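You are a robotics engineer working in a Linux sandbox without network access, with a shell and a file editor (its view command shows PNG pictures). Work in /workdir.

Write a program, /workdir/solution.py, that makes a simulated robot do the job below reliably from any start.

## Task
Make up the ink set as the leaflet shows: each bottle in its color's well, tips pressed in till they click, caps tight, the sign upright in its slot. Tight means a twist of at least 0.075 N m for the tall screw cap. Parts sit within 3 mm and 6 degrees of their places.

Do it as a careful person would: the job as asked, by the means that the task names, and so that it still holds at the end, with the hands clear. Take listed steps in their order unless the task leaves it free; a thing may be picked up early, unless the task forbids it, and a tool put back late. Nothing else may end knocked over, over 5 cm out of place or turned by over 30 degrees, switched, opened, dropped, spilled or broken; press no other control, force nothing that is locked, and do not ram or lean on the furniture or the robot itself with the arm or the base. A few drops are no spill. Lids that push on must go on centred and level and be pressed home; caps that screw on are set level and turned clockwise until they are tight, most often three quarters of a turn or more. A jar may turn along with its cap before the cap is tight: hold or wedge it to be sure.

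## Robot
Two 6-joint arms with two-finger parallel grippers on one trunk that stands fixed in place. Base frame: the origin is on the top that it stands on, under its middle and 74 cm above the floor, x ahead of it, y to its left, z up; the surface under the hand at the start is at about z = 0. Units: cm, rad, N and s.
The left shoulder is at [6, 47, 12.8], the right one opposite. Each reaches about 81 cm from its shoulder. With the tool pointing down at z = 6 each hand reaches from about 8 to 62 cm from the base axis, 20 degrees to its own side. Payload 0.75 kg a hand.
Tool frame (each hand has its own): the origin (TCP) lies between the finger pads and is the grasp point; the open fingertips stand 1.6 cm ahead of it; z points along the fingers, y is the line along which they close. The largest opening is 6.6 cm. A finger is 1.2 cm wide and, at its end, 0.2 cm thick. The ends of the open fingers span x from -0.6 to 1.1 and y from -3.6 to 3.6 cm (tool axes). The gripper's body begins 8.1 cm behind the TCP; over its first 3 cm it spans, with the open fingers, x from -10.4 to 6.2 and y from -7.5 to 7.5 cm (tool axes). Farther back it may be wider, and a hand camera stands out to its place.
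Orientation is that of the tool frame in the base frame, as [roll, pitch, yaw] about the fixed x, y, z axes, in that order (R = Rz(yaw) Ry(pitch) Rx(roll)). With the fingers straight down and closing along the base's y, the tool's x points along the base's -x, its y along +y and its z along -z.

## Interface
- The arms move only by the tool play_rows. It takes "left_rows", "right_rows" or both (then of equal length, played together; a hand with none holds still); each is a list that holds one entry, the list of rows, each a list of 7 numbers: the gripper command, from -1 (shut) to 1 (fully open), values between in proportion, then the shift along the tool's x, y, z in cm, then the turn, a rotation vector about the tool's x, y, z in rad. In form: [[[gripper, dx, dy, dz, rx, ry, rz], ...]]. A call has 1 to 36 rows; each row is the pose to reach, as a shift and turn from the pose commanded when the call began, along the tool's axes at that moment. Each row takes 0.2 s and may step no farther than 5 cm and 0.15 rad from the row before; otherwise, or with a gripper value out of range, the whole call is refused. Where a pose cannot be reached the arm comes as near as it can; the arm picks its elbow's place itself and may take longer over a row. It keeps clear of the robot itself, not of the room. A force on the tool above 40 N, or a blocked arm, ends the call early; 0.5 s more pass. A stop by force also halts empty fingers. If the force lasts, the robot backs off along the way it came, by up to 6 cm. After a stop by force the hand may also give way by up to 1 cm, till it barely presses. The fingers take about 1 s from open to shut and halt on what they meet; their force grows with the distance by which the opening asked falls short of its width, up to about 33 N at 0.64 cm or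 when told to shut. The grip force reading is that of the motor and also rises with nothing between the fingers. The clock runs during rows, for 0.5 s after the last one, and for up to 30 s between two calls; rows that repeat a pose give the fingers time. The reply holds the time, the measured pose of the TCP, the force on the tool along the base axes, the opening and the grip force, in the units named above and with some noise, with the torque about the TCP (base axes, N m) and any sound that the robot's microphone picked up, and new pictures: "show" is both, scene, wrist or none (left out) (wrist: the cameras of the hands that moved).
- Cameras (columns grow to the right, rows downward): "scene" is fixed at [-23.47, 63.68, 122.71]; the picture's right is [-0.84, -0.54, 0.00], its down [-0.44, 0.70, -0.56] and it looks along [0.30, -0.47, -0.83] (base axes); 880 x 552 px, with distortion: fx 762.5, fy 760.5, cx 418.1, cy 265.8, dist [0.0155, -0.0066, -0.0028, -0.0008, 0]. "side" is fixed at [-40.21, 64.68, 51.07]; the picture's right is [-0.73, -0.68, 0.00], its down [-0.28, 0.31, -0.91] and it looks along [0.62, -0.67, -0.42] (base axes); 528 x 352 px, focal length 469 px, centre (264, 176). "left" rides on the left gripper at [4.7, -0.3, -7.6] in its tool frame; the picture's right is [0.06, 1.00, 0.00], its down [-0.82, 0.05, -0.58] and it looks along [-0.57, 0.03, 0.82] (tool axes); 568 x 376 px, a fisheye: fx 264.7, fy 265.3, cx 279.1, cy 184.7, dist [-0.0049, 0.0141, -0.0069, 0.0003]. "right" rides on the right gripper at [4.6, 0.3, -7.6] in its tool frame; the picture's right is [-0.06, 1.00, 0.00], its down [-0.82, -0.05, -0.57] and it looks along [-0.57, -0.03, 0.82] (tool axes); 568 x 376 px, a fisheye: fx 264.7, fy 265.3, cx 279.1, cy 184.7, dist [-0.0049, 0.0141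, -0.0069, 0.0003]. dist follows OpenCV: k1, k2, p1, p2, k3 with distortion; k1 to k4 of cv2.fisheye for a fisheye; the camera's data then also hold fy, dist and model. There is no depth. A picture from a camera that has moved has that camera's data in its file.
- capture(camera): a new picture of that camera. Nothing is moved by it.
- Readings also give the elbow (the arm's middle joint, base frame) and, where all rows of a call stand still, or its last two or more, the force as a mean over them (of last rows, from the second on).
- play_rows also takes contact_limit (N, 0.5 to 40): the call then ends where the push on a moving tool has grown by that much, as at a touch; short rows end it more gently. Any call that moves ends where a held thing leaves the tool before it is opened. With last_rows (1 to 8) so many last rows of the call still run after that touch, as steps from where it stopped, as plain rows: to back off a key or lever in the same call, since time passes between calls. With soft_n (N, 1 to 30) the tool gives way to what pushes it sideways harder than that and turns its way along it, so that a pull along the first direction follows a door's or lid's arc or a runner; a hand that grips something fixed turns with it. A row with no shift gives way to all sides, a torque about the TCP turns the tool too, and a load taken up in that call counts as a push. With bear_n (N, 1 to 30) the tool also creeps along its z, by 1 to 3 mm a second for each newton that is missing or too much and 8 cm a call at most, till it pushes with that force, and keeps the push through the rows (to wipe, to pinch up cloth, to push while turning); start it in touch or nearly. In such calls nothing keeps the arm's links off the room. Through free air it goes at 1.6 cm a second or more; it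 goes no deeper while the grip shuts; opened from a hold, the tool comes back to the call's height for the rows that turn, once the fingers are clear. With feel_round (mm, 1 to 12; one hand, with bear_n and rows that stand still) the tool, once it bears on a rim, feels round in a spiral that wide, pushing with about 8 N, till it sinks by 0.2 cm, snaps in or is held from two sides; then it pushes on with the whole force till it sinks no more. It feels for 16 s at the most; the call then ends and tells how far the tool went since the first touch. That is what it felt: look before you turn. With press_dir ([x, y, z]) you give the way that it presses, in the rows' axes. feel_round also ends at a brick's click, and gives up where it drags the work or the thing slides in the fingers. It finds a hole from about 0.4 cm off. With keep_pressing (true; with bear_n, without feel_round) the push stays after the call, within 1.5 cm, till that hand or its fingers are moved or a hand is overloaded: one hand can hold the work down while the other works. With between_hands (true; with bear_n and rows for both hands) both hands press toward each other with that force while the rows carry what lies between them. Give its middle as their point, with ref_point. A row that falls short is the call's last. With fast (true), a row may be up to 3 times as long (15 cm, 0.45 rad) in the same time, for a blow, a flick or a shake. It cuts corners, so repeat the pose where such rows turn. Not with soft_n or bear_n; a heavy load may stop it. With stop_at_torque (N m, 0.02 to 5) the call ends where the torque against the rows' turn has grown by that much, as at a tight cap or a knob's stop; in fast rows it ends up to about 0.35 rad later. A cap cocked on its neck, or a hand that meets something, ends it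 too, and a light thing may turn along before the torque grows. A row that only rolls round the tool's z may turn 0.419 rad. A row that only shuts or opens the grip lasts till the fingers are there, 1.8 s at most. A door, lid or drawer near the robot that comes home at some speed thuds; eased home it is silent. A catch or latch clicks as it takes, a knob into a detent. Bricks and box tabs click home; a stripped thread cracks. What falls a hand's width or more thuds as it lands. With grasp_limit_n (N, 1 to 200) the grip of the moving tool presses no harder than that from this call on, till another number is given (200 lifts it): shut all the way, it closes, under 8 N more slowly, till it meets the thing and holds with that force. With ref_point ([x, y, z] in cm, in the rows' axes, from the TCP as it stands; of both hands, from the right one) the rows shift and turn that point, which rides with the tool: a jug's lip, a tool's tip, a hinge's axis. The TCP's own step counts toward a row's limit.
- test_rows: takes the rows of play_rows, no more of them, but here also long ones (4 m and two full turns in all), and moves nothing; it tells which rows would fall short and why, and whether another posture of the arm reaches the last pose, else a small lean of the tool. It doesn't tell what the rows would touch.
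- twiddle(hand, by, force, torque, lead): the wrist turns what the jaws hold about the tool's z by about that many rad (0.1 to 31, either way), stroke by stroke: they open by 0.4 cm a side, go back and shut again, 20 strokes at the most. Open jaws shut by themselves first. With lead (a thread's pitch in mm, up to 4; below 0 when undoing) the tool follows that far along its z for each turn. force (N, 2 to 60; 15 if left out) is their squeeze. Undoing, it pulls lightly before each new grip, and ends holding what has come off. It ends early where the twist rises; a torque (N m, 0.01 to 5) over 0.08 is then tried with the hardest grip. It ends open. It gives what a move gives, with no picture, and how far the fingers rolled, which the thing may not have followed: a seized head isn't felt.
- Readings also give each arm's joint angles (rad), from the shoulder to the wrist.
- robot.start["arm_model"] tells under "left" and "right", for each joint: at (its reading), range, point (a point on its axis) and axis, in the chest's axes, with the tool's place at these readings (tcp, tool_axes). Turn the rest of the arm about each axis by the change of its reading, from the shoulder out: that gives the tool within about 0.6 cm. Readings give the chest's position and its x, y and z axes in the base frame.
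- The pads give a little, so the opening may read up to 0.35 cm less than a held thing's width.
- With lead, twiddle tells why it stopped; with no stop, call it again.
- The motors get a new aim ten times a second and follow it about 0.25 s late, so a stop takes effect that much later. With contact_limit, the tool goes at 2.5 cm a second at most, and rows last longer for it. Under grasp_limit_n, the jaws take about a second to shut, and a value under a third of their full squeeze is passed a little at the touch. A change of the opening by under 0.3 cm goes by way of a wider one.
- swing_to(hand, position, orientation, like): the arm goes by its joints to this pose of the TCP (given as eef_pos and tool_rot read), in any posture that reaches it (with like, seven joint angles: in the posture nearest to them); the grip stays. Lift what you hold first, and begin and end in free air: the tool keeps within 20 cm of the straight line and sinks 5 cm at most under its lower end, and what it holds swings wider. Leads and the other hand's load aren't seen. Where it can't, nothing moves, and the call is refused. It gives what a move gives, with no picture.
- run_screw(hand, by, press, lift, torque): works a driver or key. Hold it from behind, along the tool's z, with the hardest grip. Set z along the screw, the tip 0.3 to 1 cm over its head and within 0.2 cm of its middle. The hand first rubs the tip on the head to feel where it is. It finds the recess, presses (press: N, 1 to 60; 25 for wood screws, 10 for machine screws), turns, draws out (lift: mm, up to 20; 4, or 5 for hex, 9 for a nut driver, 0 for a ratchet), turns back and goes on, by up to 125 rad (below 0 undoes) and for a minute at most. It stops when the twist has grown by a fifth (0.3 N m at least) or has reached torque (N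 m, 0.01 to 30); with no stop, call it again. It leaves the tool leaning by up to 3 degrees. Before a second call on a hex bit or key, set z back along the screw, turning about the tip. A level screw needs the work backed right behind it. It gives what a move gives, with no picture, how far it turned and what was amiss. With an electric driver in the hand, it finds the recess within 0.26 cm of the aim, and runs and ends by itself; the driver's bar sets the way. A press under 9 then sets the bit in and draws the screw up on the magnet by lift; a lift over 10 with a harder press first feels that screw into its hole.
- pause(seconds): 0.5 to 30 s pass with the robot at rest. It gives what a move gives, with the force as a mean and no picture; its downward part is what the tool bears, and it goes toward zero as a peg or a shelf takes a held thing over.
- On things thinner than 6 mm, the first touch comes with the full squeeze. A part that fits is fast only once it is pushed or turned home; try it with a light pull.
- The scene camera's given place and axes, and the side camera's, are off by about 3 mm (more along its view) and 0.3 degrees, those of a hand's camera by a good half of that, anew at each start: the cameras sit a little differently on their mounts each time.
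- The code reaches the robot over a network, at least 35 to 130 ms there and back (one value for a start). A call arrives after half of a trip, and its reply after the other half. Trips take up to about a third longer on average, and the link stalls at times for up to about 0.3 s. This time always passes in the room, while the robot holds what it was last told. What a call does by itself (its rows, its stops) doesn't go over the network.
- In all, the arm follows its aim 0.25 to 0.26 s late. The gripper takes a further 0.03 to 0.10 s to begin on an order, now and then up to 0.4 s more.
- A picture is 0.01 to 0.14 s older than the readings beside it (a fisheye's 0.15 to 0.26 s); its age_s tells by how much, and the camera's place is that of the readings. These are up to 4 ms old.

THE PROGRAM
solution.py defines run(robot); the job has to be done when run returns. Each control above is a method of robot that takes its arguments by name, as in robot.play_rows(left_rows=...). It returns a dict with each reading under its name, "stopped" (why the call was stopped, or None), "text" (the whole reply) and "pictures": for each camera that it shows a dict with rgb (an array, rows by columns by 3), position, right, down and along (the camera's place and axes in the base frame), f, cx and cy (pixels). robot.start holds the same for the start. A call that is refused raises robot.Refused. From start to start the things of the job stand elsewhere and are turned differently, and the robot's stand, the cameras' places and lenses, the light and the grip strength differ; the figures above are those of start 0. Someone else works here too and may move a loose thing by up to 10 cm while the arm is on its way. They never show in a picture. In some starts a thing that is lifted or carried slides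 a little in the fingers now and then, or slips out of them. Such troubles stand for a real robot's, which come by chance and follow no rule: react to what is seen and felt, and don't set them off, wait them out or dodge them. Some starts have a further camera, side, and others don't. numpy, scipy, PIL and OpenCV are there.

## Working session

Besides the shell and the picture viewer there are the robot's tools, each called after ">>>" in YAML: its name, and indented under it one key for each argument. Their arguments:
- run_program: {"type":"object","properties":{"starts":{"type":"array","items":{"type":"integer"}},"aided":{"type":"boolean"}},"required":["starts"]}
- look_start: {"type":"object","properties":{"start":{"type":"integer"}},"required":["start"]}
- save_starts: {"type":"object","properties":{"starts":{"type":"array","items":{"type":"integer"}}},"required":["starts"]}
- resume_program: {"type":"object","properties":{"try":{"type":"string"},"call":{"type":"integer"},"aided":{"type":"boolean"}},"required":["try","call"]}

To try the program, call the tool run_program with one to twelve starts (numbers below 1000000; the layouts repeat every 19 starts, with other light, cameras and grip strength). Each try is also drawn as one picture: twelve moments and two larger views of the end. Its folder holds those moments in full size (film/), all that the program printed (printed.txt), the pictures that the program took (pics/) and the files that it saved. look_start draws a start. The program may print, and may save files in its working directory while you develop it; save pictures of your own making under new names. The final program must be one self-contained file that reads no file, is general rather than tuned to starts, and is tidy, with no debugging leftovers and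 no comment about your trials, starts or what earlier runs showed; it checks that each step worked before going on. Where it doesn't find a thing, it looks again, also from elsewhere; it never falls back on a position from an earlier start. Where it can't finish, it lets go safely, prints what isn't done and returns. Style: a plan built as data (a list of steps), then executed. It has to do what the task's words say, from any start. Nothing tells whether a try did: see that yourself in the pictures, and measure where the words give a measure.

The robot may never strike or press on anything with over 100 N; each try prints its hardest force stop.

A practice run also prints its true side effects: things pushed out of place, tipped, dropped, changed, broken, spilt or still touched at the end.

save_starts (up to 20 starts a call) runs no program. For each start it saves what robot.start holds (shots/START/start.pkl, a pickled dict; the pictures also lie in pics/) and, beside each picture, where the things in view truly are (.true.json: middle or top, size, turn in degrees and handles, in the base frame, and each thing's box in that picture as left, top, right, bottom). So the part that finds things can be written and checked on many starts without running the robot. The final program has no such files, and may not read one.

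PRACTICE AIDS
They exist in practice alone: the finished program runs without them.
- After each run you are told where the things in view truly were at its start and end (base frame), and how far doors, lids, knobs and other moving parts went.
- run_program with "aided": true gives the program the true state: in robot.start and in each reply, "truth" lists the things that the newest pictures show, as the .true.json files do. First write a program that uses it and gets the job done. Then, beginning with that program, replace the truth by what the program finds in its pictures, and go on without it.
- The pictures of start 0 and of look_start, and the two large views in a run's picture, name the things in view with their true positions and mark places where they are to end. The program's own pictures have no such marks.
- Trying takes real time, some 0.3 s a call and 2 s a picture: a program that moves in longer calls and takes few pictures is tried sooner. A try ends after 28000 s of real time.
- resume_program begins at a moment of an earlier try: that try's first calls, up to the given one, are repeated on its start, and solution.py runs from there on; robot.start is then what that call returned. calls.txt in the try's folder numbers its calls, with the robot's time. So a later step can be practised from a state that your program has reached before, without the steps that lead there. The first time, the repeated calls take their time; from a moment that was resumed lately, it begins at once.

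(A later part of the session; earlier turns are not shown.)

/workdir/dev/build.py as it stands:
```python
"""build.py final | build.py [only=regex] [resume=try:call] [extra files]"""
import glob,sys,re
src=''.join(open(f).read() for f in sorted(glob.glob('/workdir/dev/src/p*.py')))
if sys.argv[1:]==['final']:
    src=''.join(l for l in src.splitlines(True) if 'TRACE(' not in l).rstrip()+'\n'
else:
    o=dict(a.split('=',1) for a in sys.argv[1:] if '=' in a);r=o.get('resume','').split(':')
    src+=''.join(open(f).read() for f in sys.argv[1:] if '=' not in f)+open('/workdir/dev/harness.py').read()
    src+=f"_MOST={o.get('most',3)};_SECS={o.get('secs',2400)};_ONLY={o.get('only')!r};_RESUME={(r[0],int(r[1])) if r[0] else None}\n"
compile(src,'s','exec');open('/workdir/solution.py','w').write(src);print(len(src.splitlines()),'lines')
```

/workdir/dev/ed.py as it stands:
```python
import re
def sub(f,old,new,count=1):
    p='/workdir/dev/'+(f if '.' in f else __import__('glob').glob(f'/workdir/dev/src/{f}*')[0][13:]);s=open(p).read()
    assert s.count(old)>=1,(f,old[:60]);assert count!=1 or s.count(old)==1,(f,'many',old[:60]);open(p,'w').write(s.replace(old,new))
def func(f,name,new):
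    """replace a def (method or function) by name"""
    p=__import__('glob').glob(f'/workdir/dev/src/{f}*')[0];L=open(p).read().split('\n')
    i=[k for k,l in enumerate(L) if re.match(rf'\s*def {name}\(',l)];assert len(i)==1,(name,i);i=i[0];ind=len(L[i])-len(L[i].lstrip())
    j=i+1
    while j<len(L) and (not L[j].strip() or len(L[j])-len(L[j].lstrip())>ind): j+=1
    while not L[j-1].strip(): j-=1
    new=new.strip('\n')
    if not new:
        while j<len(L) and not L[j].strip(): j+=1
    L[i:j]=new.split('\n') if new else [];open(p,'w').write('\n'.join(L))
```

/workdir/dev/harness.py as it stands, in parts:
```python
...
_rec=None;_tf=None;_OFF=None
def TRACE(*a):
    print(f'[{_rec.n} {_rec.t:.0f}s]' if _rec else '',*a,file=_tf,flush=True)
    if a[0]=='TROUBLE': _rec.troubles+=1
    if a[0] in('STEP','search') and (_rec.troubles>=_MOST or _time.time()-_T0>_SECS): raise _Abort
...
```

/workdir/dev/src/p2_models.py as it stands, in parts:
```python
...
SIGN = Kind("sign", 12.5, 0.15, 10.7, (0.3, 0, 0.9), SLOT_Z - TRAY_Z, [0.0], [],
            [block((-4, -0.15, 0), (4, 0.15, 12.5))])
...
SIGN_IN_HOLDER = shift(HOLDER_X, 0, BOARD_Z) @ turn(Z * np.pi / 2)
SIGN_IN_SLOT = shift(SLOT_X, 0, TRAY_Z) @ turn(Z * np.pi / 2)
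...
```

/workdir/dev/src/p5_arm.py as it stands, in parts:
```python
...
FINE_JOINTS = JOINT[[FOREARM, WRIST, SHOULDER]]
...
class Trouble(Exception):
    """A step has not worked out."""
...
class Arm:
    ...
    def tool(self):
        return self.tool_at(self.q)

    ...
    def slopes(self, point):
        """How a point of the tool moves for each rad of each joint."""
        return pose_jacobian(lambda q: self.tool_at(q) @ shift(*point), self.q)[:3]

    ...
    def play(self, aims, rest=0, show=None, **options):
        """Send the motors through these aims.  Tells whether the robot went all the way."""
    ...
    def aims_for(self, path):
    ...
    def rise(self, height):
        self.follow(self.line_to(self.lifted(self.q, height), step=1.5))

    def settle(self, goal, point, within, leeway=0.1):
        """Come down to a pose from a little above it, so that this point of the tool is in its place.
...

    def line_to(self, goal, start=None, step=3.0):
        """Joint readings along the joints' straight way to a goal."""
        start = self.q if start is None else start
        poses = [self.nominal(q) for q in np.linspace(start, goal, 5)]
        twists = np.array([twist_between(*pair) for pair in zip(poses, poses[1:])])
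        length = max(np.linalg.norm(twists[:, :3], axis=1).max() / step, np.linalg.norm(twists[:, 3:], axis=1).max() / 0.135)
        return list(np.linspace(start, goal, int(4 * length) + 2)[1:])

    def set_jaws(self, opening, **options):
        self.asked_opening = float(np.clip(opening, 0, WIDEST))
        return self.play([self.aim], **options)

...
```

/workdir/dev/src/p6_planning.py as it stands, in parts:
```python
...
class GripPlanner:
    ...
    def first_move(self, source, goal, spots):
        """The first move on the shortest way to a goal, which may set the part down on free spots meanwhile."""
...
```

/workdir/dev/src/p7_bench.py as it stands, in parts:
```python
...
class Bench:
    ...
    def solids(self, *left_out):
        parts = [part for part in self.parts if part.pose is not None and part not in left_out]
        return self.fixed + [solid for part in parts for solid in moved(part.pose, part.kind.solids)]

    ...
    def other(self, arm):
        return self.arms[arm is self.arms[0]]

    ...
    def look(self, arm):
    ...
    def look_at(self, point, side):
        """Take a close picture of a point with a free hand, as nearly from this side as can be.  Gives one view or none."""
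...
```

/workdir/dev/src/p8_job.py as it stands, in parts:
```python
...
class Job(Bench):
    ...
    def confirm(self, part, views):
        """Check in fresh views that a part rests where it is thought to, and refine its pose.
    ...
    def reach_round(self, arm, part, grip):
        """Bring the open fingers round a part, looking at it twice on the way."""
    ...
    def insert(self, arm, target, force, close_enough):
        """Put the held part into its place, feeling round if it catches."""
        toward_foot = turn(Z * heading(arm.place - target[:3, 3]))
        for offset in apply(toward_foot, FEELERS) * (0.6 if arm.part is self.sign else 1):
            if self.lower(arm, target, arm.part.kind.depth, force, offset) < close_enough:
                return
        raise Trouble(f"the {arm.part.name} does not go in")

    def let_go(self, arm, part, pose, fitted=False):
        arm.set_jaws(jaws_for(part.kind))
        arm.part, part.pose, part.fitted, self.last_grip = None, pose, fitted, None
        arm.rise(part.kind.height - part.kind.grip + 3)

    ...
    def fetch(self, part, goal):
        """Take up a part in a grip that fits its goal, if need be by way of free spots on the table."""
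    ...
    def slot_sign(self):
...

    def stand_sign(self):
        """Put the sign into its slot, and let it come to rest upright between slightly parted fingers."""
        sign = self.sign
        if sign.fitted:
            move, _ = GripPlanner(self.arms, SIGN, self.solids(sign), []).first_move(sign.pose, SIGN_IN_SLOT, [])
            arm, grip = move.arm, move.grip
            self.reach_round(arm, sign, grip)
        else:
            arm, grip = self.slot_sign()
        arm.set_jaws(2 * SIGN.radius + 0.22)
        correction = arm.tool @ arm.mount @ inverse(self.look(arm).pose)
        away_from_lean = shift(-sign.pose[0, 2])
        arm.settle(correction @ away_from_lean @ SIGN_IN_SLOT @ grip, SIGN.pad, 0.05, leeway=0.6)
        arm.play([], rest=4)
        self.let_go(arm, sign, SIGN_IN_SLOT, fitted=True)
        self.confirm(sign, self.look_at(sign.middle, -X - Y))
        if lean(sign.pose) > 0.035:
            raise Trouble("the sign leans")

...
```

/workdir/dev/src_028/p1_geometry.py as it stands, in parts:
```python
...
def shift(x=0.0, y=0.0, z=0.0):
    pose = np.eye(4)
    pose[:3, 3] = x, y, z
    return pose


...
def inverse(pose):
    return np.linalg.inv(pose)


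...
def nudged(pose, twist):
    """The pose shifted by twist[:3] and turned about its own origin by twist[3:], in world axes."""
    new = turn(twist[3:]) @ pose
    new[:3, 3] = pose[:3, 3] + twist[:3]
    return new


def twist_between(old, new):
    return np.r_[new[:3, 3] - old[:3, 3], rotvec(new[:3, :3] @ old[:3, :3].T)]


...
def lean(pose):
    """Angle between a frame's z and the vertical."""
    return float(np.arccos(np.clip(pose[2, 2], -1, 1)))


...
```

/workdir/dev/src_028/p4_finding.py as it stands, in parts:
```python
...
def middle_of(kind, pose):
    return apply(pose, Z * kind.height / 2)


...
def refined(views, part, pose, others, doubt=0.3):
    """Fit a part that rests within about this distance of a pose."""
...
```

>>> resume_program:
  try: "029_start106"
  call: 800
  aided: true

```text
start 106: the program ran to its end; ended at 1992 s after 394 calls; force stops 0; side effects: none; picture: runs/032_start106/film.png
truly, at the start (base frame, cm): square red bottle middle [2.1, 21.5, 1.4], turned -108.0 degrees; square orange bottle middle [21.1, 36.4, 4.3], turned -81.0 degrees; square yellow bottle middle [12.2, 30.4, 4.3], turned 164.0 degrees; square green bottle middle [40.2, 39.8, 3.1], turned -64.0 degrees; square blue bottle middle [39.1, 18.6, 4.3], turned 144.0 degrees; square purple bottle middle [41.5, 31.6, 4.3], turned 94.0 degrees; rainbow sign middle [38.7, 5.0, 7.5], turned -90.0 degrees; dropper tip middle [7.2, -29.1, 1.6], turned 152.0 degrees; tall screw cap middle [35.3, -16.7, 3.3], turned 57.0 degrees; dropper tip middle [14.9, 12.6, 2.8], turned 1.0 degrees; tall screw cap middle [27.2, -32.5, 2.1], turned 149.0 degrees; dropper tip middle [39.9, -17.7, 2.8], turned 55.0 degrees; tall screw cap middle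 [6.4, -24.7, 2.1], turned -57.0 degrees; dropper tip middle [34.0, -29.3, 1.6], turned 144.0 degrees; tall screw cap middle [10.5, -18.0, 3.3], turned -118.0 degrees; dropper tip middle [40.4, -10.0, 2.8], turned -135.0 degrees
truly, at the end (base frame, cm): square red bottle middle [21.0, 12.0, 6.3], turned 90.0 degrees; square orange bottle middle [21.0, 4.9, 6.3], turned -90.0 degrees; square yellow bottle middle [21.0, -2.0, 6.3], turned 178.0 degrees; square green bottle middle [27.8, 12.0, 6.3], turned 178.0 degrees; square blue bottle middle [27.8, 5.0, 6.3], turned 179.0 degrees; square purple bottle middle [27.8, -2.0, 6.3], turned -1.0 degrees; rainbow sign middle [32.0, 4.9, 9.5], turned -90.0 degrees; tall screw cap middle [27.8, 12.0, 10.3], turned 122.0 degrees; dropper tip middle [27.8, 12.0, 10.3], turned -69.0 degrees; tall screw cap middle [21.0, -2.0, 10.3], turned 176.0 degrees; dropper tip middle [23.3, 7.5, 4.0], turned 68.0 degrees; tall screw cap middle [27.8, 5.0, 10.3], turned 51.0 degrees; dropper tip middle [21.0, -2.0, 10.3], turned -172.0 degrees; tall screw cap middle [21.0, 12.0, 10.3], turned -74.0 degrees; dropper tip middle [21.0, 12.0, 10.3], turned -90.0 degrees; tall screw cap middle [21.0, 4.9, 10.3], turned -15.0 degrees
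real 635 cpu 22 calls 1194
```

```bash
cd /workdir/dev; grep 'RESULT\|TROUBLE\|Error' ../runs/032_start106/trace.txt | cut -c1-150
```

```text
[845 1445s] RESULT left 0.22 None 0.55 [0.01] -> 4.67
[866 1484s] RESULT left 0.22 None 0.53 [-0.93] -> -3.46
[885 1520s] RESULT left 0.08 None 0.45 [-0.76] -> -4.29
[906 1558s] RESULT left 0.08 None 0.53 [-0.15] -> -3.91
[948 1618s] RESULT left 0.08 0 0.45 [ 0.18  0.27 -0.41 -0.04] -> -4.22
[976 1664s] RESULT left 0.08 0 0.47 [0.] -> 2.72
[999 1704s] RESULT left 0.08 0.4 0.55 [0.25] -> -3.77
[1037 1760s] RESULT left 0.08 -0.4 0.5 [ 0.25 -0.9   0.24 -0.04] -> 0.16
[1086 1827s] RESULT left 0.08 0.8 0.35 [-0.1   0.18  1.8   0.87] -> 0.14
[1127 1886s] RESULT left 0.08 -0.8 0.47 [-0.1  -0.01 -0.93] -> 4.51
[1173 1950s] RESULT left 0.08 0 0.47 [ 0.32  0.41  0.4  -0.88] -> -3.99
[1193 1987s] RESULT left 0.08 0 0.55 [-0.12] -> 0.16
```

```bash
cd /workdir/dev; cat > x_sign.py <<'EOF'


def _stand(self):
    sign=self.sign
    for steps in [(3,3,3),(3,3,3),(0.9,1.3,1.7,3),(0.9,1.3,1.7,3),(0.9,1.3,1.7,3),(3,3,3)]:
        if sign.fitted:
            move, _ = GripPlanner(self.arms, SIGN, self.solids(sign), []).first_move(sign.pose, SIGN_IN_SLOT, [])
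            arm, grip = move.arm, move.grip
            self.reach_round(arm, sign, grip)
        else:
            arm, grip = self.slot_sign()
        arm.set_jaws(2 * SIGN.radius + 0.22)
        correction = arm.tool @ arm.mount @ inverse(self.look(arm).pose)
        arm.settle(correction @ SIGN_IN_SLOT @ grip, SIGN.pad, 0.05, leeway=0.6)
        arm.part,arm.held,sign.pose=sign,inverse(grip),SIGN_IN_SLOT;seen=[]
        def see(tag,views=None):
            s=refined(views or [self.look(self.other(arm))],sign,SIGN_IN_SLOT,self.solids(sign));t=[t for t in _rec.truth if 'sign' in t['name']]
            seen.append(f"{tag}:{np.degrees(s.pose[0,2]):.1f}/{t[0]['tilt'] if t else ''}");return s.pose
        see(arm.opening,self.look_at(sign.middle, arm.sign*Y-X))
        for o in steps: arm.set_jaws(o);see(arm.opening)
        arm.rise(4.8);see('up');sign.pose=see('up');arm.part=None
        TRACE('RESULT',*seen)
Job.stand_sign=_stand
EOF
python3 build.py resume=029_start106:800 only=sign x_sign.py
```

```text
1929 lines
```

>>> resume_program:
  try: "029_start106"
  call: 800
  aided: true

```text
start 106: the program ran to its end; ended at 1679 s after 204 calls; force stops 0; side effects: none; picture: runs/033_start106/film.png
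truly, at the start (base frame, cm): square red bottle middle [2.1, 21.5, 1.4], turned -108.0 degrees; square orange bottle middle [21.1, 36.4, 4.3], turned -81.0 degrees; square yellow bottle middle [12.2, 30.4, 4.3], turned 164.0 degrees; square green bottle middle [40.2, 39.8, 3.1], turned -64.0 degrees; square blue bottle middle [39.1, 18.6, 4.3], turned 144.0 degrees; square purple bottle middle [41.5, 31.6, 4.3], turned 94.0 degrees; rainbow sign middle [38.7, 5.0, 7.5], turned -90.0 degrees; dropper tip middle [7.2, -29.1, 1.6], turned 152.0 degrees; tall screw cap middle [35.3, -16.7, 3.3], turned 57.0 degrees; dropper tip middle [14.9, 12.6, 2.8], turned 1.0 degrees; tall screw cap middle [27.2, -32.5, 2.1], turned 149.0 degrees; dropper tip middle [39.9, -17.7, 2.8], turned 55.0 degrees; tall screw cap middle [6.4, -24.7, 2.1], turned -57.0 degrees; dropper tip middle [34.0, -29.3, 1.6], turned 144.0 degrees; tall screw cap middle [10.5, -18.0, 3.3], turned -118.0 degrees; dropper tip middle [40.4, -10.0, 2.8], turned -135.0 degrees
truly, at the end (base frame, cm): square red bottle middle [21.0, 12.0, 6.3], turned 90.0 degrees; square orange bottle middle [21.0, 4.9, 6.3], turned -90.0 degrees; square yellow bottle middle [21.0, -2.0, 6.3], turned 178.0 degrees; square green bottle middle [27.8, 12.0, 6.3], turned 178.0 degrees; square blue bottle middle [27.8, 5.0, 6.3], turned 179.0 degrees; square purple bottle middle [27.8, -2.0, 6.3], turned -1.0 degrees; rainbow sign middle [32.0, 5.0, 9.5], turned -90.0 degrees; tall screw cap middle [27.8, 12.0, 10.3], turned 122.0 degrees; tall screw cap middle [21.0, -2.0, 10.3], turned 176.0 degrees; dropper tip middle [23.3, 7.5, 4.0], turned 68.0 degrees; tall screw cap middle [27.8, 5.0, 10.3], turned 51.0 degrees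; tall screw cap middle [21.0, 12.0, 10.3], turned -74.0 degrees; tall screw cap middle [21.0, 4.9, 10.3], turned -15.0 degrees; tall screw cap middle [27.8, -2.0, 10.3], turned -82.0 degrees
real 292 cpu 25 calls 1004
```

```bash
cd /workdir/dev; grep 'RESULT\|TROUBLE\|Error' ../runs/033_start106/trace.txt | cut -c1-150
```

```text
[881 1506s] RESULT 0.57:-0.0/0 2.98:-1.5/2 2.98:-1.5/2 2.98:-1.5/2 up:-1.2/2 up:-1.2/2
[907 1542s] RESULT 0.53:-0.1/0 3.02:2.8/4 3.02:2.8/4 3.02:2.9/4 up:4.0/4 up:4.0/4
[930 1574s] RESULT 0.45:-0.9/0 0.93:-1.2/1 1.32:-1.2/1 1.73:-1.5/1 3.02:-1.3/1 up:-1.2/1 up:-1.2/1
[954 1606s] RESULT 0.45:-0.1/0 0.9:-1.5/2 1.3:-2.4/3 1.7:-2.4/3 3.0:-2.4/3 up:-2.3/3 up:-2.3/3
[979 1639s] RESULT 0.6:-0.1/0 0.97:-0.1/0 1.27:-0.1/0 1.68:-0.1/0 2.98:-0.0/0 up:0.1/0 up:0.1/0
[1002 1670s] RESULT 0.55:-0.8/0 2.95:-0.7/0 2.95:-0.1/0 2.95:-0.7/0 up:0.2/0 up:0.1/0
```

```bash
cd /workdir/dev; cat > e21.py <<'EOF'
from ed import *
func('p8','slot_sign','')
func('p8','stand_sign','''
    def stand_sign(self):
        """Put the sign into its slot.  It is left resting on one wall, as it would topple through the play otherwise."""
        sign, middle = self.sign, middle_of(SIGN, SIGN_IN_HOLDER)
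        views = self.look_at(middle, -X - Y) + self.look_at(middle, Y - X)
        found = [refined(views, sign, pose, self.solids(sign)) for pose in (self.board @ SIGN_IN_HOLDER, SIGN_IN_SLOT)]
        sign.pose = max(found, key=lambda sighting: sighting.score).pose
        self.confirm(sign, views)
        arm, target = self.fetch(sign, nudged(SIGN_IN_SLOT, np.r_[0, 0, 0, 0.017 * Y]))
        self.insert(arm, target, 3, 0.45)
        arm.nudge(arm.held[:3, 3], 0.3 * X)
        self.let_go(arm, sign, target, fitted=True)
        self.confirm(sign, self.look_at(sign.middle, arm.sign * Y - X))
        TRACE("RESULT", arm.side, round(np.degrees(sign.pose[0, 2]), 2), (sign.middle - middle_of(SIGN, SIGN_IN_SLOT)) * 10)
        if lean(sign.pose) > 0.04:
            raise Trouble("the sign leans")
''')
sub('p5','''    def line_to(self, goal''','''    def nudge(self, point, way):
        """Press a point of the tool sideways, as softly as the hand's joints do when they fall that far short."""
        self.play(self.aims_for([self.q + np.linalg.solve(self.slopes(point) @ FINE_JOINTS.T, way)[:2] @ FINE_JOINTS[:2]]), rest=2)

    def line_to(self, goal''')
EOF
python3 e21.py; cat > x_sign.py <<'EOF'


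_ss=Job.stand_sign;_nu=Arm.nudge
def _stand(self):
    for k in range(7):
        try: _ss(self)
        except Trouble as t: TRACE('RESULT',t)
def _nudge(s,point,way):
    a=s.tool@shift(*point);_nu(s,point,way);TRACE('RESULT nudge',twist_between(a,s.tool@shift(*point))*np.repeat([10,57],3))
Job.stand_sign=_stand;Arm.nudge=_nudge
EOF
python3 build.py resume=029_start106:800 only=sign x_sign.py
```

```text
1906 lines
```

>>> resume_program:
  try: "029_start106"
  call: 800
  aided: true

```text
start 106: the program ran to its end; ended at 1987 s after 339 calls; force stops 0; side effects: none; picture: runs/034_start106/film.png
truly, at the start (base frame, cm): square red bottle middle [2.1, 21.5, 1.4], turned -108.0 degrees; square orange bottle middle [21.1, 36.4, 4.3], turned -81.0 degrees; square yellow bottle middle [12.2, 30.4, 4.3], turned 164.0 degrees; square green bottle middle [40.2, 39.8, 3.1], turned -64.0 degrees; square blue bottle middle [39.1, 18.6, 4.3], turned 144.0 degrees; square purple bottle middle [41.5, 31.6, 4.3], turned 94.0 degrees; rainbow sign middle [38.7, 5.0, 7.5], turned -90.0 degrees; dropper tip middle [7.2, -29.1, 1.6], turned 152.0 degrees; tall screw cap middle [35.3, -16.7, 3.3], turned 57.0 degrees; dropper tip middle [14.9, 12.6, 2.8], turned 1.0 degrees; tall screw cap middle [27.2, -32.5, 2.1], turned 149.0 degrees; dropper tip middle [39.9, -17.7, 2.8], turned 55.0 degrees; tall screw cap middle [6.4, -24.7, 2.1], turned -57.0 degrees; dropper tip middle [34.0, -29.3, 1.6], turned 144.0 degrees; tall screw cap middle [10.5, -18.0, 3.3], turned -118.0 degrees; dropper tip middle [40.4, -10.0, 2.8], turned -135.0 degrees
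truly, at the end (base frame, cm): square red bottle middle [21.0, 12.0, 6.3], turned 90.0 degrees; square orange bottle middle [21.0, 4.9, 6.3], turned -90.0 degrees; square yellow bottle middle [21.0, -2.0, 6.3], turned 178.0 degrees; square green bottle middle [27.8, 12.0, 6.3], turned 178.0 degrees; square blue bottle middle [27.8, 5.0, 6.3], turned 179.0 degrees; square purple bottle middle [27.8, -2.0, 6.3], turned -1.0 degrees; rainbow sign middle [32.0, 5.4, 10.1], turned -90.0 degrees; tall screw cap middle [27.8, 12.0, 10.3], turned 122.0 degrees; tall screw cap middle [21.0, -2.0, 10.3], turned 176.0 degrees; dropper tip middle [23.3, 7.5, 4.0], turned 68.0 degrees; tall screw cap middle [27.8, 5.0, 10.3], turned 51.0 degrees; tall screw cap middle [21.0, 12.0, 10.3], turned -74.0 degrees; tall screw cap middle [21.0, 4.9, 10.3], turned -15.0 degrees; tall screw cap middle [27.8, -2.0, 10.3], turned -82.0 degrees; ink stand middle [25.1, 5.0, 3.0], turned -90.0 degrees; ink parts board middle [25.0, 5.0, 1.3], turned -90.0 degrees
real 656 cpu 65 calls 1139
```

```bash
cd /workdir/dev; grep 'RESULT\|TROUBLE\|Error\|LOWERED' ../runs/034_start106/trace.txt | cut -c1-150; grep ' tray ' ../runs/034_start106/trace.txt | sed -n '1p;$p'
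```

```text
[837 1434s] LOWERED sign [-0.01  0.02  0.  ] [-0.15 -0.24  0.37  0.57  0.7  -0.08]
[839 1436s] RESULT nudge [ 1.8  -0.97  0.05 -0.22 -0.37 -0.1 ]
[844 1450s] RESULT left 3.42 [ 3.89 -0.2  -0.42]
[844 1450s] RESULT the sign leans
[877 1520s] LOWERED sign [-0.01  0.02  0.  ] [-0.36  0.07  0.83  0.54  0.38 -0.34]
[879 1522s] RESULT nudge [ 1.67 -0.75 -0.08  0.01 -0.51 -0.11]
[884 1535s] RESULT left 2.23 [ 2.64 -0.34 -0.39]
[915 1606s] LOWERED sign [-0.01  0.02  0.  ] [-0.92  0.99 11.38  0.51  0.14 -0.04]
[926 1627s] LOWERED sign [-0.01  0.01  0.  ] [-0.   -0.35 12.04 -0.02 -0.02 -0.44]
[938 1648s] LOWERED sign [-0.    0.03  0.  ] [-0.06  0.35 11.56  0.17  0.1   0.34]
[957 1678s] LOWERED sign [-0.03  0.02  0.  ] [-0.23  0.41 11.6   0.38 -0.2   0.04]
[972 1704s] LOWERED sign [ 0.01 -0.    0.  ] [ 0.88 -0.93 11.53 -0.17  0.13  0.28]
[983 1725s] LOWERED sign [-0.01  0.06  0.  ] [-0.7   0.59 11.37  0.05 -0.43 -0.12]
[1000 1753s] LOWERED sign [-0.04 -0.01  0.  ] [ 0.25 -0.28 10.63  0.42  0.3  -0.42]
[1011 1774s] LOWERED sign [0.04 0.02 0.  ] [ 0.72 -0.25 11.6  -0.13  0.24  0.01]
[1026 1799s] LOWERED sign [-0.06  0.05  0.  ] [ 0.25 -0.17 11.42  0.15 -0.4  -0.15]
[1044 1828s] LOWERED sign [-0.   -0.04  0.  ] [-0.38  0.35 10.71  0.39 -0.02 -0.2 ]
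[1056 1854s] LOWERED sign [0.03 0.08 0.  ] [ 0.77  0.86 11.5  -0.11 -0.15 -0.11]
[1070 1878s] LOWERED sign [-0.09 -0.    0.  ] [-0.18 -0.94 10.96  0.66 -0.25 -0.04]
[1090 1908s] LOWERED sign [ 0.06 -0.02  0.  ] [ 0.93 -4.32 16.21 -0.78 -0.28 -0.42]
[1110 1935s] LOWERED sign [-0.05  0.11  0.  ] [-0.06 -1.39 14.85 -0.38 -0.01  0.05]
[1111 1936s] RESULT the sign does not go in
[1118 1949s] RESULT the sign is not as it was
[1125 1963s] RESULT the sign is not as it was
[1132 1975s] RESULT the sign is not as it was
[1139 1987s] RESULT the sign is not as it was
[815 1387s]   tray [1.15 0.62] sum [ 0.56 -0.04] 0.11
[1139 1987s]   tray [ 0.38 -0.45] sum [1.52 5.49] 0.16
```

```bash
cd /workdir/dev; W=170 ./tr 034_start106 884 942 'follow\|settle\| view \|push\|travel'; grep ' tray ' ../runs/034_start106/trace.txt | sed -E 's/.*sum//; s/\].*/]/; s/ +/ /g' | awk 'NR%4==0' | tr -d '\n'
```

```text
[884 1535s] view right 62 0.76 [-0. 0.01 0.01 0.08 0.02 -0.] [-0. 0.01 0. 0.09 0.02 -0.]
[884 1535s] tray [-0.26 -0.3] sum [0.23 -0.18] 0.26
[884 1535s] confirm sign 0.67 6 [0.21 -0.31 -0.34 -0.01 1.25 -1.08] err[0.4 0.8 -0.7] tilt 2/2 
[884 1535s] RESULT left 2.23 [2.64 -0.34 -0.39]
[884 1535s] travel right 0 6 1.9 [0.88 0.16 1.76 0.25 0.75 -0.39]
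[885 1538s] follow right 8 [-2.26 0.77 -1.84 -1.92 3.13 0.55] [0.98 -0.78 -0.01]
[886 1539s] view right 129 0.77 [-0. 0.01 -0.01 0.02 0.01 0.01] [-0. 0. -0.01 0.03 0.01 0.01]
[886 1539s] travel right 0 0 1.9 [0.1 -0.45 1.9 0. 1.6 0.]
[887 1543s] follow right 15 [0.01 1.29 -1.88 0.23 -1.66 -4.89] [0.8 0.14 0.31]
[887 1543s] travel left 0 0 1.9 [0.67 -0.06 2.03 0.41 0.77 -0.66]
[888 1546s] follow left 11 [4.6 0.94 -0.37 -2.63 -0.33 5.64] [-1.02 -1.1 -0.33]
[889 1547s] view left 119 0.72 [0.04 0.04 0.03 -0.06 -0.14 0.09] [0.02 0.05 0.02 -0.06 -0.15 0.1]
[889 1547s] confirm sign 0.41 16 [0. 0.05 -0.1 -0.02 -0.01 0.02] err[0.2 2.3 -0.5] tilt 2/2 
[889 1547s] PICK sign left tilt 0 cost 2.12 [7.79 0.12 9.45] U -> [7.55 0. 3.22] U
[889 1547s] travel left 3 3 1.9 [0.96 0.51 0.94 0.11 1.73 2.58]
[890 1553s] follow left 26 [0.89 4.85 -2.7 -3.74 2.68 -3.36] [0.38 -0.03 -1.6]
[891 1554s] view left 101 0.48 [-0.01 0.01 -0. 0.06 -0.01 0.02] [-0.01 0.01 -0.01 0.06 -0.02 0.02]
[891 1554s] tray [0.33 0.15] sum [0.56 -0.03] -0.13
[891 1554s] confirm sign 0.52 11 [0.33 -0.12 -0.02 0.01 -0. 0.5] err[0.8 1.8 -0.5] tilt 2/2 
[892 1556s] follow left 4 [-1.08 2.6 -3.52 -0.94 0.86 -4.17] [0.95 -0.13 -0.24]
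[893 1557s] view left 88 0.56 [-0. 0. -0. 0.02 -0.01 0.02] [-0. 0. -0. 0.02 -0.01 0.02]
[893 1557s] tray [0.3 0.07] sum [0.86 0.04] -0.42
[893 1557s] confirm sign 0.42 8 [-0.02 -0.06 -0. 0.02 -0.14 -0.25] err[1. 1.4 -0.5] tilt 2/2 
[893 1557s] settle [-0.76 -0.54 -4.93 0.48 0.23 -0.37] 0.9
[894 1558s] follow left 1 [-1.06 -5.65 7.61 5.42 -7.42 1.69] [-0.6 -0.1 0.54]
[894 1558s] settle [-0.21 -0.29 -2.45 0.61 -0.05 -0.55] 0.3
[895 1559s] follow left 1 [0.37 -3.35 0.46 -2.46 -0.82 0.41] [0.25 0.18 1.5]
[895 1559s] settle [-0.52 -0.42 -1.96 0.52 0.06 -0.55] 0.7
[896 1560s] follow left 1 [-0.44 -2.86 1.85 1.39 -0.71 -0.6] [-0.22 0.23 0.87]
[896 1560s] settle [-0.32 -0.59 -1.25 0.5 -0.05 -0.55] 0.7
[897 1561s] follow left 1 [0. -1.75 0.45 -0.01 -0.55 -0.07] [-0.01 0.02 0.73]
[897 1561s] settle [-0.33 -0.58 -0.97 0.49 -0.06 -0.54] 0.7
[898 1562s] closed sign 0.17
[898 1562s] slip [1.1 -0.03 -2.41 0.37 0.06 0.45]
[899 1564s] follow left 4 [-0.87 2.62 2.49 3.43 0.96 6.46] [-0.44 0.21 -1.99]
[899 1564s] travel left 0 0 1.9 [0.97 0.5 0.95 0.09 1.73 2.58]
[900 1565s] follow left 1 [-0.67 6.02 2. 1.23 -1.75 0.05] [0.31 -0.32 -3.56]
[901 1566s] view left 85 0.43 [-0. -0.01 -0.03 -0.03 -0.02 0.01] [-0.01 -0.01 -0.02 -0.03 -0.02 0.01]
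[901 1566s] tray [-0.08 1.68] sum [0.79 1.72] -0.04
[901 1566s] travel right 0 0 1.9 [0.9 0.18 1.51 -0.69 1.22 1.37]
[901 1566s] travel right 0 0 1.9 [0.9 -0.41 1.66 -0. 1.79 -0.01]
[901 1566s] travel right 0 0 1.9 [0.1 -0.41 1.66 -0. 1.79 -0.01]
[901 1566s] travel right 0 0 1.9 [0.1 -0.45 1.9 0. 1.6 0.]
[901 1566s] travel right 0 0 1.9 [0.9 0.16 1.67 -0.73 1.18 1.56]
[901 1566s] travel right 0 0 1.9 [0.9 -0.41 1.66 -0. 1.79 -0.01]
[901 1566s] travel right 0 0 1.9 [1.66 0.23 1.79 -0.8 1.05 1.71]
[902 1578s] follow right 21 [-0.95 2.61 -2.79 8.54 0.18 -3.33] [-0.57 0.08 -1.27]
[903 1579s] view right 133 0.52 [-0.01 0.1 0.02 0.07 0.03 0.15] [0. 0.09 0.02 0.07 0.03 0.16]
[903 1579s] travel right 0 0 1.9 [0.9 -0.41 1.66 -0. 1.79 -0.01]
[903 1579s] travel right 0 0 1.9 [0.1 -0.45 1.9 0. 1.6 0.]
[904 1585s] follow right 21 [4.8 1.51 -2.39 3.28 -5.48 4.95] [1.51 1.99 0.46]
[904 1585s] inhand sign (np.float64(0.51), '[-0.42 -0.04 0.11 0.02 0.19 0.02]') (np.float64(0.6), '[-0. -0.04 -2.8 0.01 0.73 0.02]') 5 err[1.2 0.4 -3.2] tilt 1/1 err[1.2 
[905 1587s] follow left 3 [-1.07 1.46 3.7 -3.09 -4.05 -1.61] [1.03 0.51 -1.83]
[906 1587s] view left 66 0.36 [0.01 -0.01 -0.01 -0.02 -0.03 0.01] [0. -0.01 -0.01 -0.02 -0.03 0.01]
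[906 1587s] tray [-0.03 1.87] sum [0.78 3.59] 0.27
[906 1587s] travel right 0 0 1.9 [0.9 0.19 1.72 -0.76 1.12 1.61]
[906 1587s] travel right 0 0 1.9 [0.9 -0.41 1.66 0. 1.79 -0.]
[906 1587s] travel right 0 3 1.9 [1.66 0.27 1.82 -0.83 1. 1.76]
[907 1594s] follow right 22 [3.52 -1.73 0.61 4.32 -2.33 -2.05] [-2.23 0.24 0.03]
[908 1594s] view right 73 0.38 [0. -0.01 0.01 -0.01 0.03 -0.03] [0.01 -0.01 0.01 -0.01 0.03 -0.02]
[908 1594s] travel right 3 0 1.9 [0.9 -0.41 1.66 -0. 1.79 -0.01]
[908 1594s] travel right 0 0 1.9 [0.1 -0.45 1.9 0. 1.6 0.]
[909 1600s] follow right 22 [-6.39 -5.93 4.79 3.74 -6.92 -2.04] [-0.16 -0.8 -0.01]
[909 1600s] inhand sign (np.float64(0.59), '[0.5 -0.06 -0.2 0.02 0.3 0.02]') 4 err[-0.4 0.5 -1.1] tilt 1/1 err[-0.3 0.3 -0.9] tilt 1/1 
[909 1600s] settle [-2.63 4.3 -12.66 1.35 1.06 0.33] 3.3
[910 1601s] follow left 1 [-0.22 -6.4 5.03 -2.87 -4.69 0.97] [0.39 0.65 1.61]
[910 1601s] settle [-1.42 0.59 -8.41 0.48 0.69 0.27] 0.9
[911 1602s] follow left 1 [0.15 4.48 -1.09 -2.64 9.64 -1.1] [-0.46 1.53 -1.83]
[911 1602s] settle [0.65 -2.37 -2.7 -0.51 0.04 0.35] 2.9
[912 1603s] follow left 1 [0.19 -0.49 0.43 -1.23 -1.4 7.17] [0.22 -0.06 0.1]
[912 1603s] settle [-0.5 0.19 -0.6 -0.2 0.17 -0.05] 0.5
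[913 1604s] follow left 1 [0.18 0.45 0.08 0.74 -0.68 0.15] [-0.13 -0.24 -0.24]
[913 1604s] settle [0.13 0.39 -0.37 -0.18 0.05 -0.05] 0.4
[914 1605s] push 0.17 N 1.9 [-0.01 2.57 1.54 -0.05 2.23 0.1] [-0.75 1.19] [-8.1, 11.5, -1.4] 0.17
[915 1606s] push 0.18 N 6.0 [-0.05 3.18 0.8 -0.24 2.63 -1.65] [-0.65 1.18] [-2.4, 3.9, 6.0] 0.17
[915 1606s] LOWERED sign [-0.01 0.02 0.] [-0.92 0.99 11.38 0.51 0.14 -0.04]
[917 1608s] follow left 2 [-0.25 2.66 2.41 2.51 -1.62 0.28] [-0.34 -0.17 -2.02]
[918 1609s] view left 70 0.4 [-0.01 0.01 -0. 0.03 0.01 -0.02] [-0.01 0. -0.01 0.03 0.01 -0.02]
[918 1609s] tray [0.32 0.18] sum [1.13 3.75] 0.76
[918 1609s] travel right 0 0 1.9 [0.9 0.18 1.73 -0.76 1.11 1.6]
[918 1609s] travel right 0 0 1.9 [0.9 -0.41 1.67 0. 1.79 -0.01]
[918 1609s] travel right 0 3 1.9 [1.66 0.26 1.83 -0.84 0.99 1.76]
[919 1615s] follow right 22 [3.84 0.33 1.45 3.38 -2.58 0.61] [-2.27 0.1 -1.02]
[920 1616s] view right 71 0.37 [0. 0. 0.01 0.04 0.01 -0.01] [0. -0. 0.01 0.05 0.02 -0.01]
[920 1616s] travel right 3 0 1.9 [0.9 -0.41 1.66 -0. 1.79 -0.01]
[920 1616s] travel right 0 0 1.9 [0.1 -0.45 1.9 0. 1.6 0.]
[921 1622s] follow right 22 [-4.99 -2.89 -2.5 4. -0.06 -5.65] [0.03 -0.39 1.45]
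[921 1622s] inhand sign (np.float64(0.58), '[1.09 -0.07 -0.46 0.02 0.35 0.02]') 4 err[-0.3 1. -1.4] tilt 1/1 err[-0.2 0.3 -1.] tilt 1/1 
[921 1622s] settle [0.03 3.01 -12.55 1.32 0.66 0.47] 1.8
[922 1623s] follow left 1 [-0.96 -5.12 3.96 1.71 0.18 -0.73] [-0.45 0.94 1.31]
[922 1623s] settle [0.06 0.03 -8.05 0.58 0.42 0.46] 1.2
[923 1624s] follow left 1 [-0.27 1.12 0.32 -1.55 3.3 0.55] [0. 0.81 -0.64]
[923 1624s] settle [-0.16 -0.78 -3.71 0.13 0.24 0.42] 1.3
[924 1625s] follow left 1 [-0.94 1.66 -0.37 1.97 1.12 -1.17] [0.01 0.11 -0.69]
[924 1625s] settle [0.27 -0.13 -0.01 0.02 -0.09 0.42] 0.3
[925 1626s] push 0.07 N 2.5 [1.14 1.53 -0.28 -1.59 -2.33 0.87] [0.32 -0.61] [0.0, -0.9, 6.5] 0.17
[926 1627s] push 0.08 N 6.8 [0.99 1.76 -0.33 -1.61 -2.49 0.73] [0.42 -0.61] [-2.1, 2.0, 7.9] 0.17
[926 1627s] LOWERED sign [-0.01 0.01 0.] [-0. -0.35 12.04 -0.02 -0.02 -0.44]
[928 1629s] follow left 2 [-0.96 2.28 -1.05 -5.41 1.14 -0.46] [1.34 0.76 -0.8]
[929 1630s] view left 75 0.42 [-0.02 -0.01 -0.01 -0.01 0.03 0.03] [-0.01 -0.01 -0.01 -0. 0.03 0.03]
[929 1630s] tray [-0.11 1.58] sum [1. 5.34] 0.56
[929 1630s] travel right 0 0 1.9 [0.9 0.19 1.72 -0.76 1.12 1.6]
[929 1630s] travel right 0 0 1.9 [0.9 -0.41 1.66 0. 1.79 -0.01]
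[929 1630s] travel right 0 3 1.9 [1.65 0.27 1.82 -0.83 0.99 1.75]
[930 1636s] follow right 22 [-0.27 1.4 2.75 8.48 -1.49 -0.78] [-0.81 -1.23 -2.43]
[931 1637s] view right 70 0.37 [0. -0.01 0.01 0. -0.01 -0.01] [0. -0. 0.01 0. -0.01 -0.01]
[931 1637s] travel right 3 0 1.9 [0.9 -0.41 1.66 -0. 1.79 -0.01]
[931 1637s] travel right 0 0 1.9 [0.1 -0.45 1.9 0. 1.6 0.]
[932 1642s] follow right 22 [-0.16 0.52 -6.81 3.23 3.79 0.3] [0.36 0.65 1.93]
[932 1642s] inhand sign (np.float64(0.59), '[1.13 -0.07 -0.41 0.03 0.42 0.02]') 4 err[0. 0.5 -0.6] tilt 1/1 err[0.1 -0.2 -0.2] tilt 1/1 
[932 1642s] settle [-2.77 1.87 -13.32 1.19 1.06 -0.25] 1.8
[933 1644s] follow left 1 [-0.14 -4.02 4.06 -0.84 -0.81 1.56] [-0.25 0.82 0.74]
[933 1644s] settle [-0.41 0.01 -7.93 0.54 0.42 -0.35] 1.0
[934 1645s] follow left 1 [-0.36 3.35 -1.47 -1.48 3.71 -0.31] [0.22 0.52 -1.18]
[934 1645s] settle [-0.36 -0.61 -3.1 0.06 0.13 -0.35] 1.0
[935 1646s] follow left 1 [0.34 -0.02 0.79 0.9 1.4 0.04] [-0.53 0.19 -0.22]
[935 1646s] settle [0.7 -0.26 -0.37 -0.08 -0.15 -0.34] 0.8
[936 1647s] follow left 1 [-0.49 0.67 -0.39 0.79 0.95 1.27] [0.02 0.12 -0.2]
[936 1647s] settle [0.09 -0.13 -0.16 -0.06 -0.09 -0.44] 0.2
[937 1648s] push 0.13 N 2.1 [-0.1 2.22 0.62 0.54 -1.62 -2.01] [-0.04 -0.17] [-3.7, 5.6, 1.3] 0.17
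[938 1648s] push 0.14 N 6.2 [0.61 2.81 0.06 -0.98 -1.1 -1.25] [0.05 -0.07] [-3.3, 3.9, 7.2] 0.17
[938 1648s] LOWERED sign [-0. 0.03 0.] [-0.06 0.35 11.56 0.17 0.1 0.34]
[940 1650s] follow left 2 [0.79 2.05 0.18 0.45 -3.53 1.01] [0.01 -0.89 -1.04]
[941 1651s] view left 63 0.37 [-0. 0. 0. 0.02 0. 0.02] [0. -0. 0. 0.03 0. 0.02]
[941 1651s] tray [-0.25 0.41] sum [0.73 5.75] 0.31
[941 1651s] travel right 0 0 1.9 [0.9 0.19 1.72 -0.76 1.12 1.61]
[941 1651s] travel right 0 0 1.9 [0.9 -0.41 1.66 0. 1.8 -0.01]
[941 1651s] travel right 0 3 1.9 [1.66 0.27 1.82 -0.83 1. 1.76]
[942 1658s] follow right 22 [3.5 -0.31 10.22 -2.86 -9.58 6.94] [-1.95 -0.86 -2.84]
 [ 0.77 -0.07] [ 0.23 -0.18] [0.78 3.59] [0.5 6.03] [0.4 5.93] [0.6 6.16] [1.13 5.95]
```

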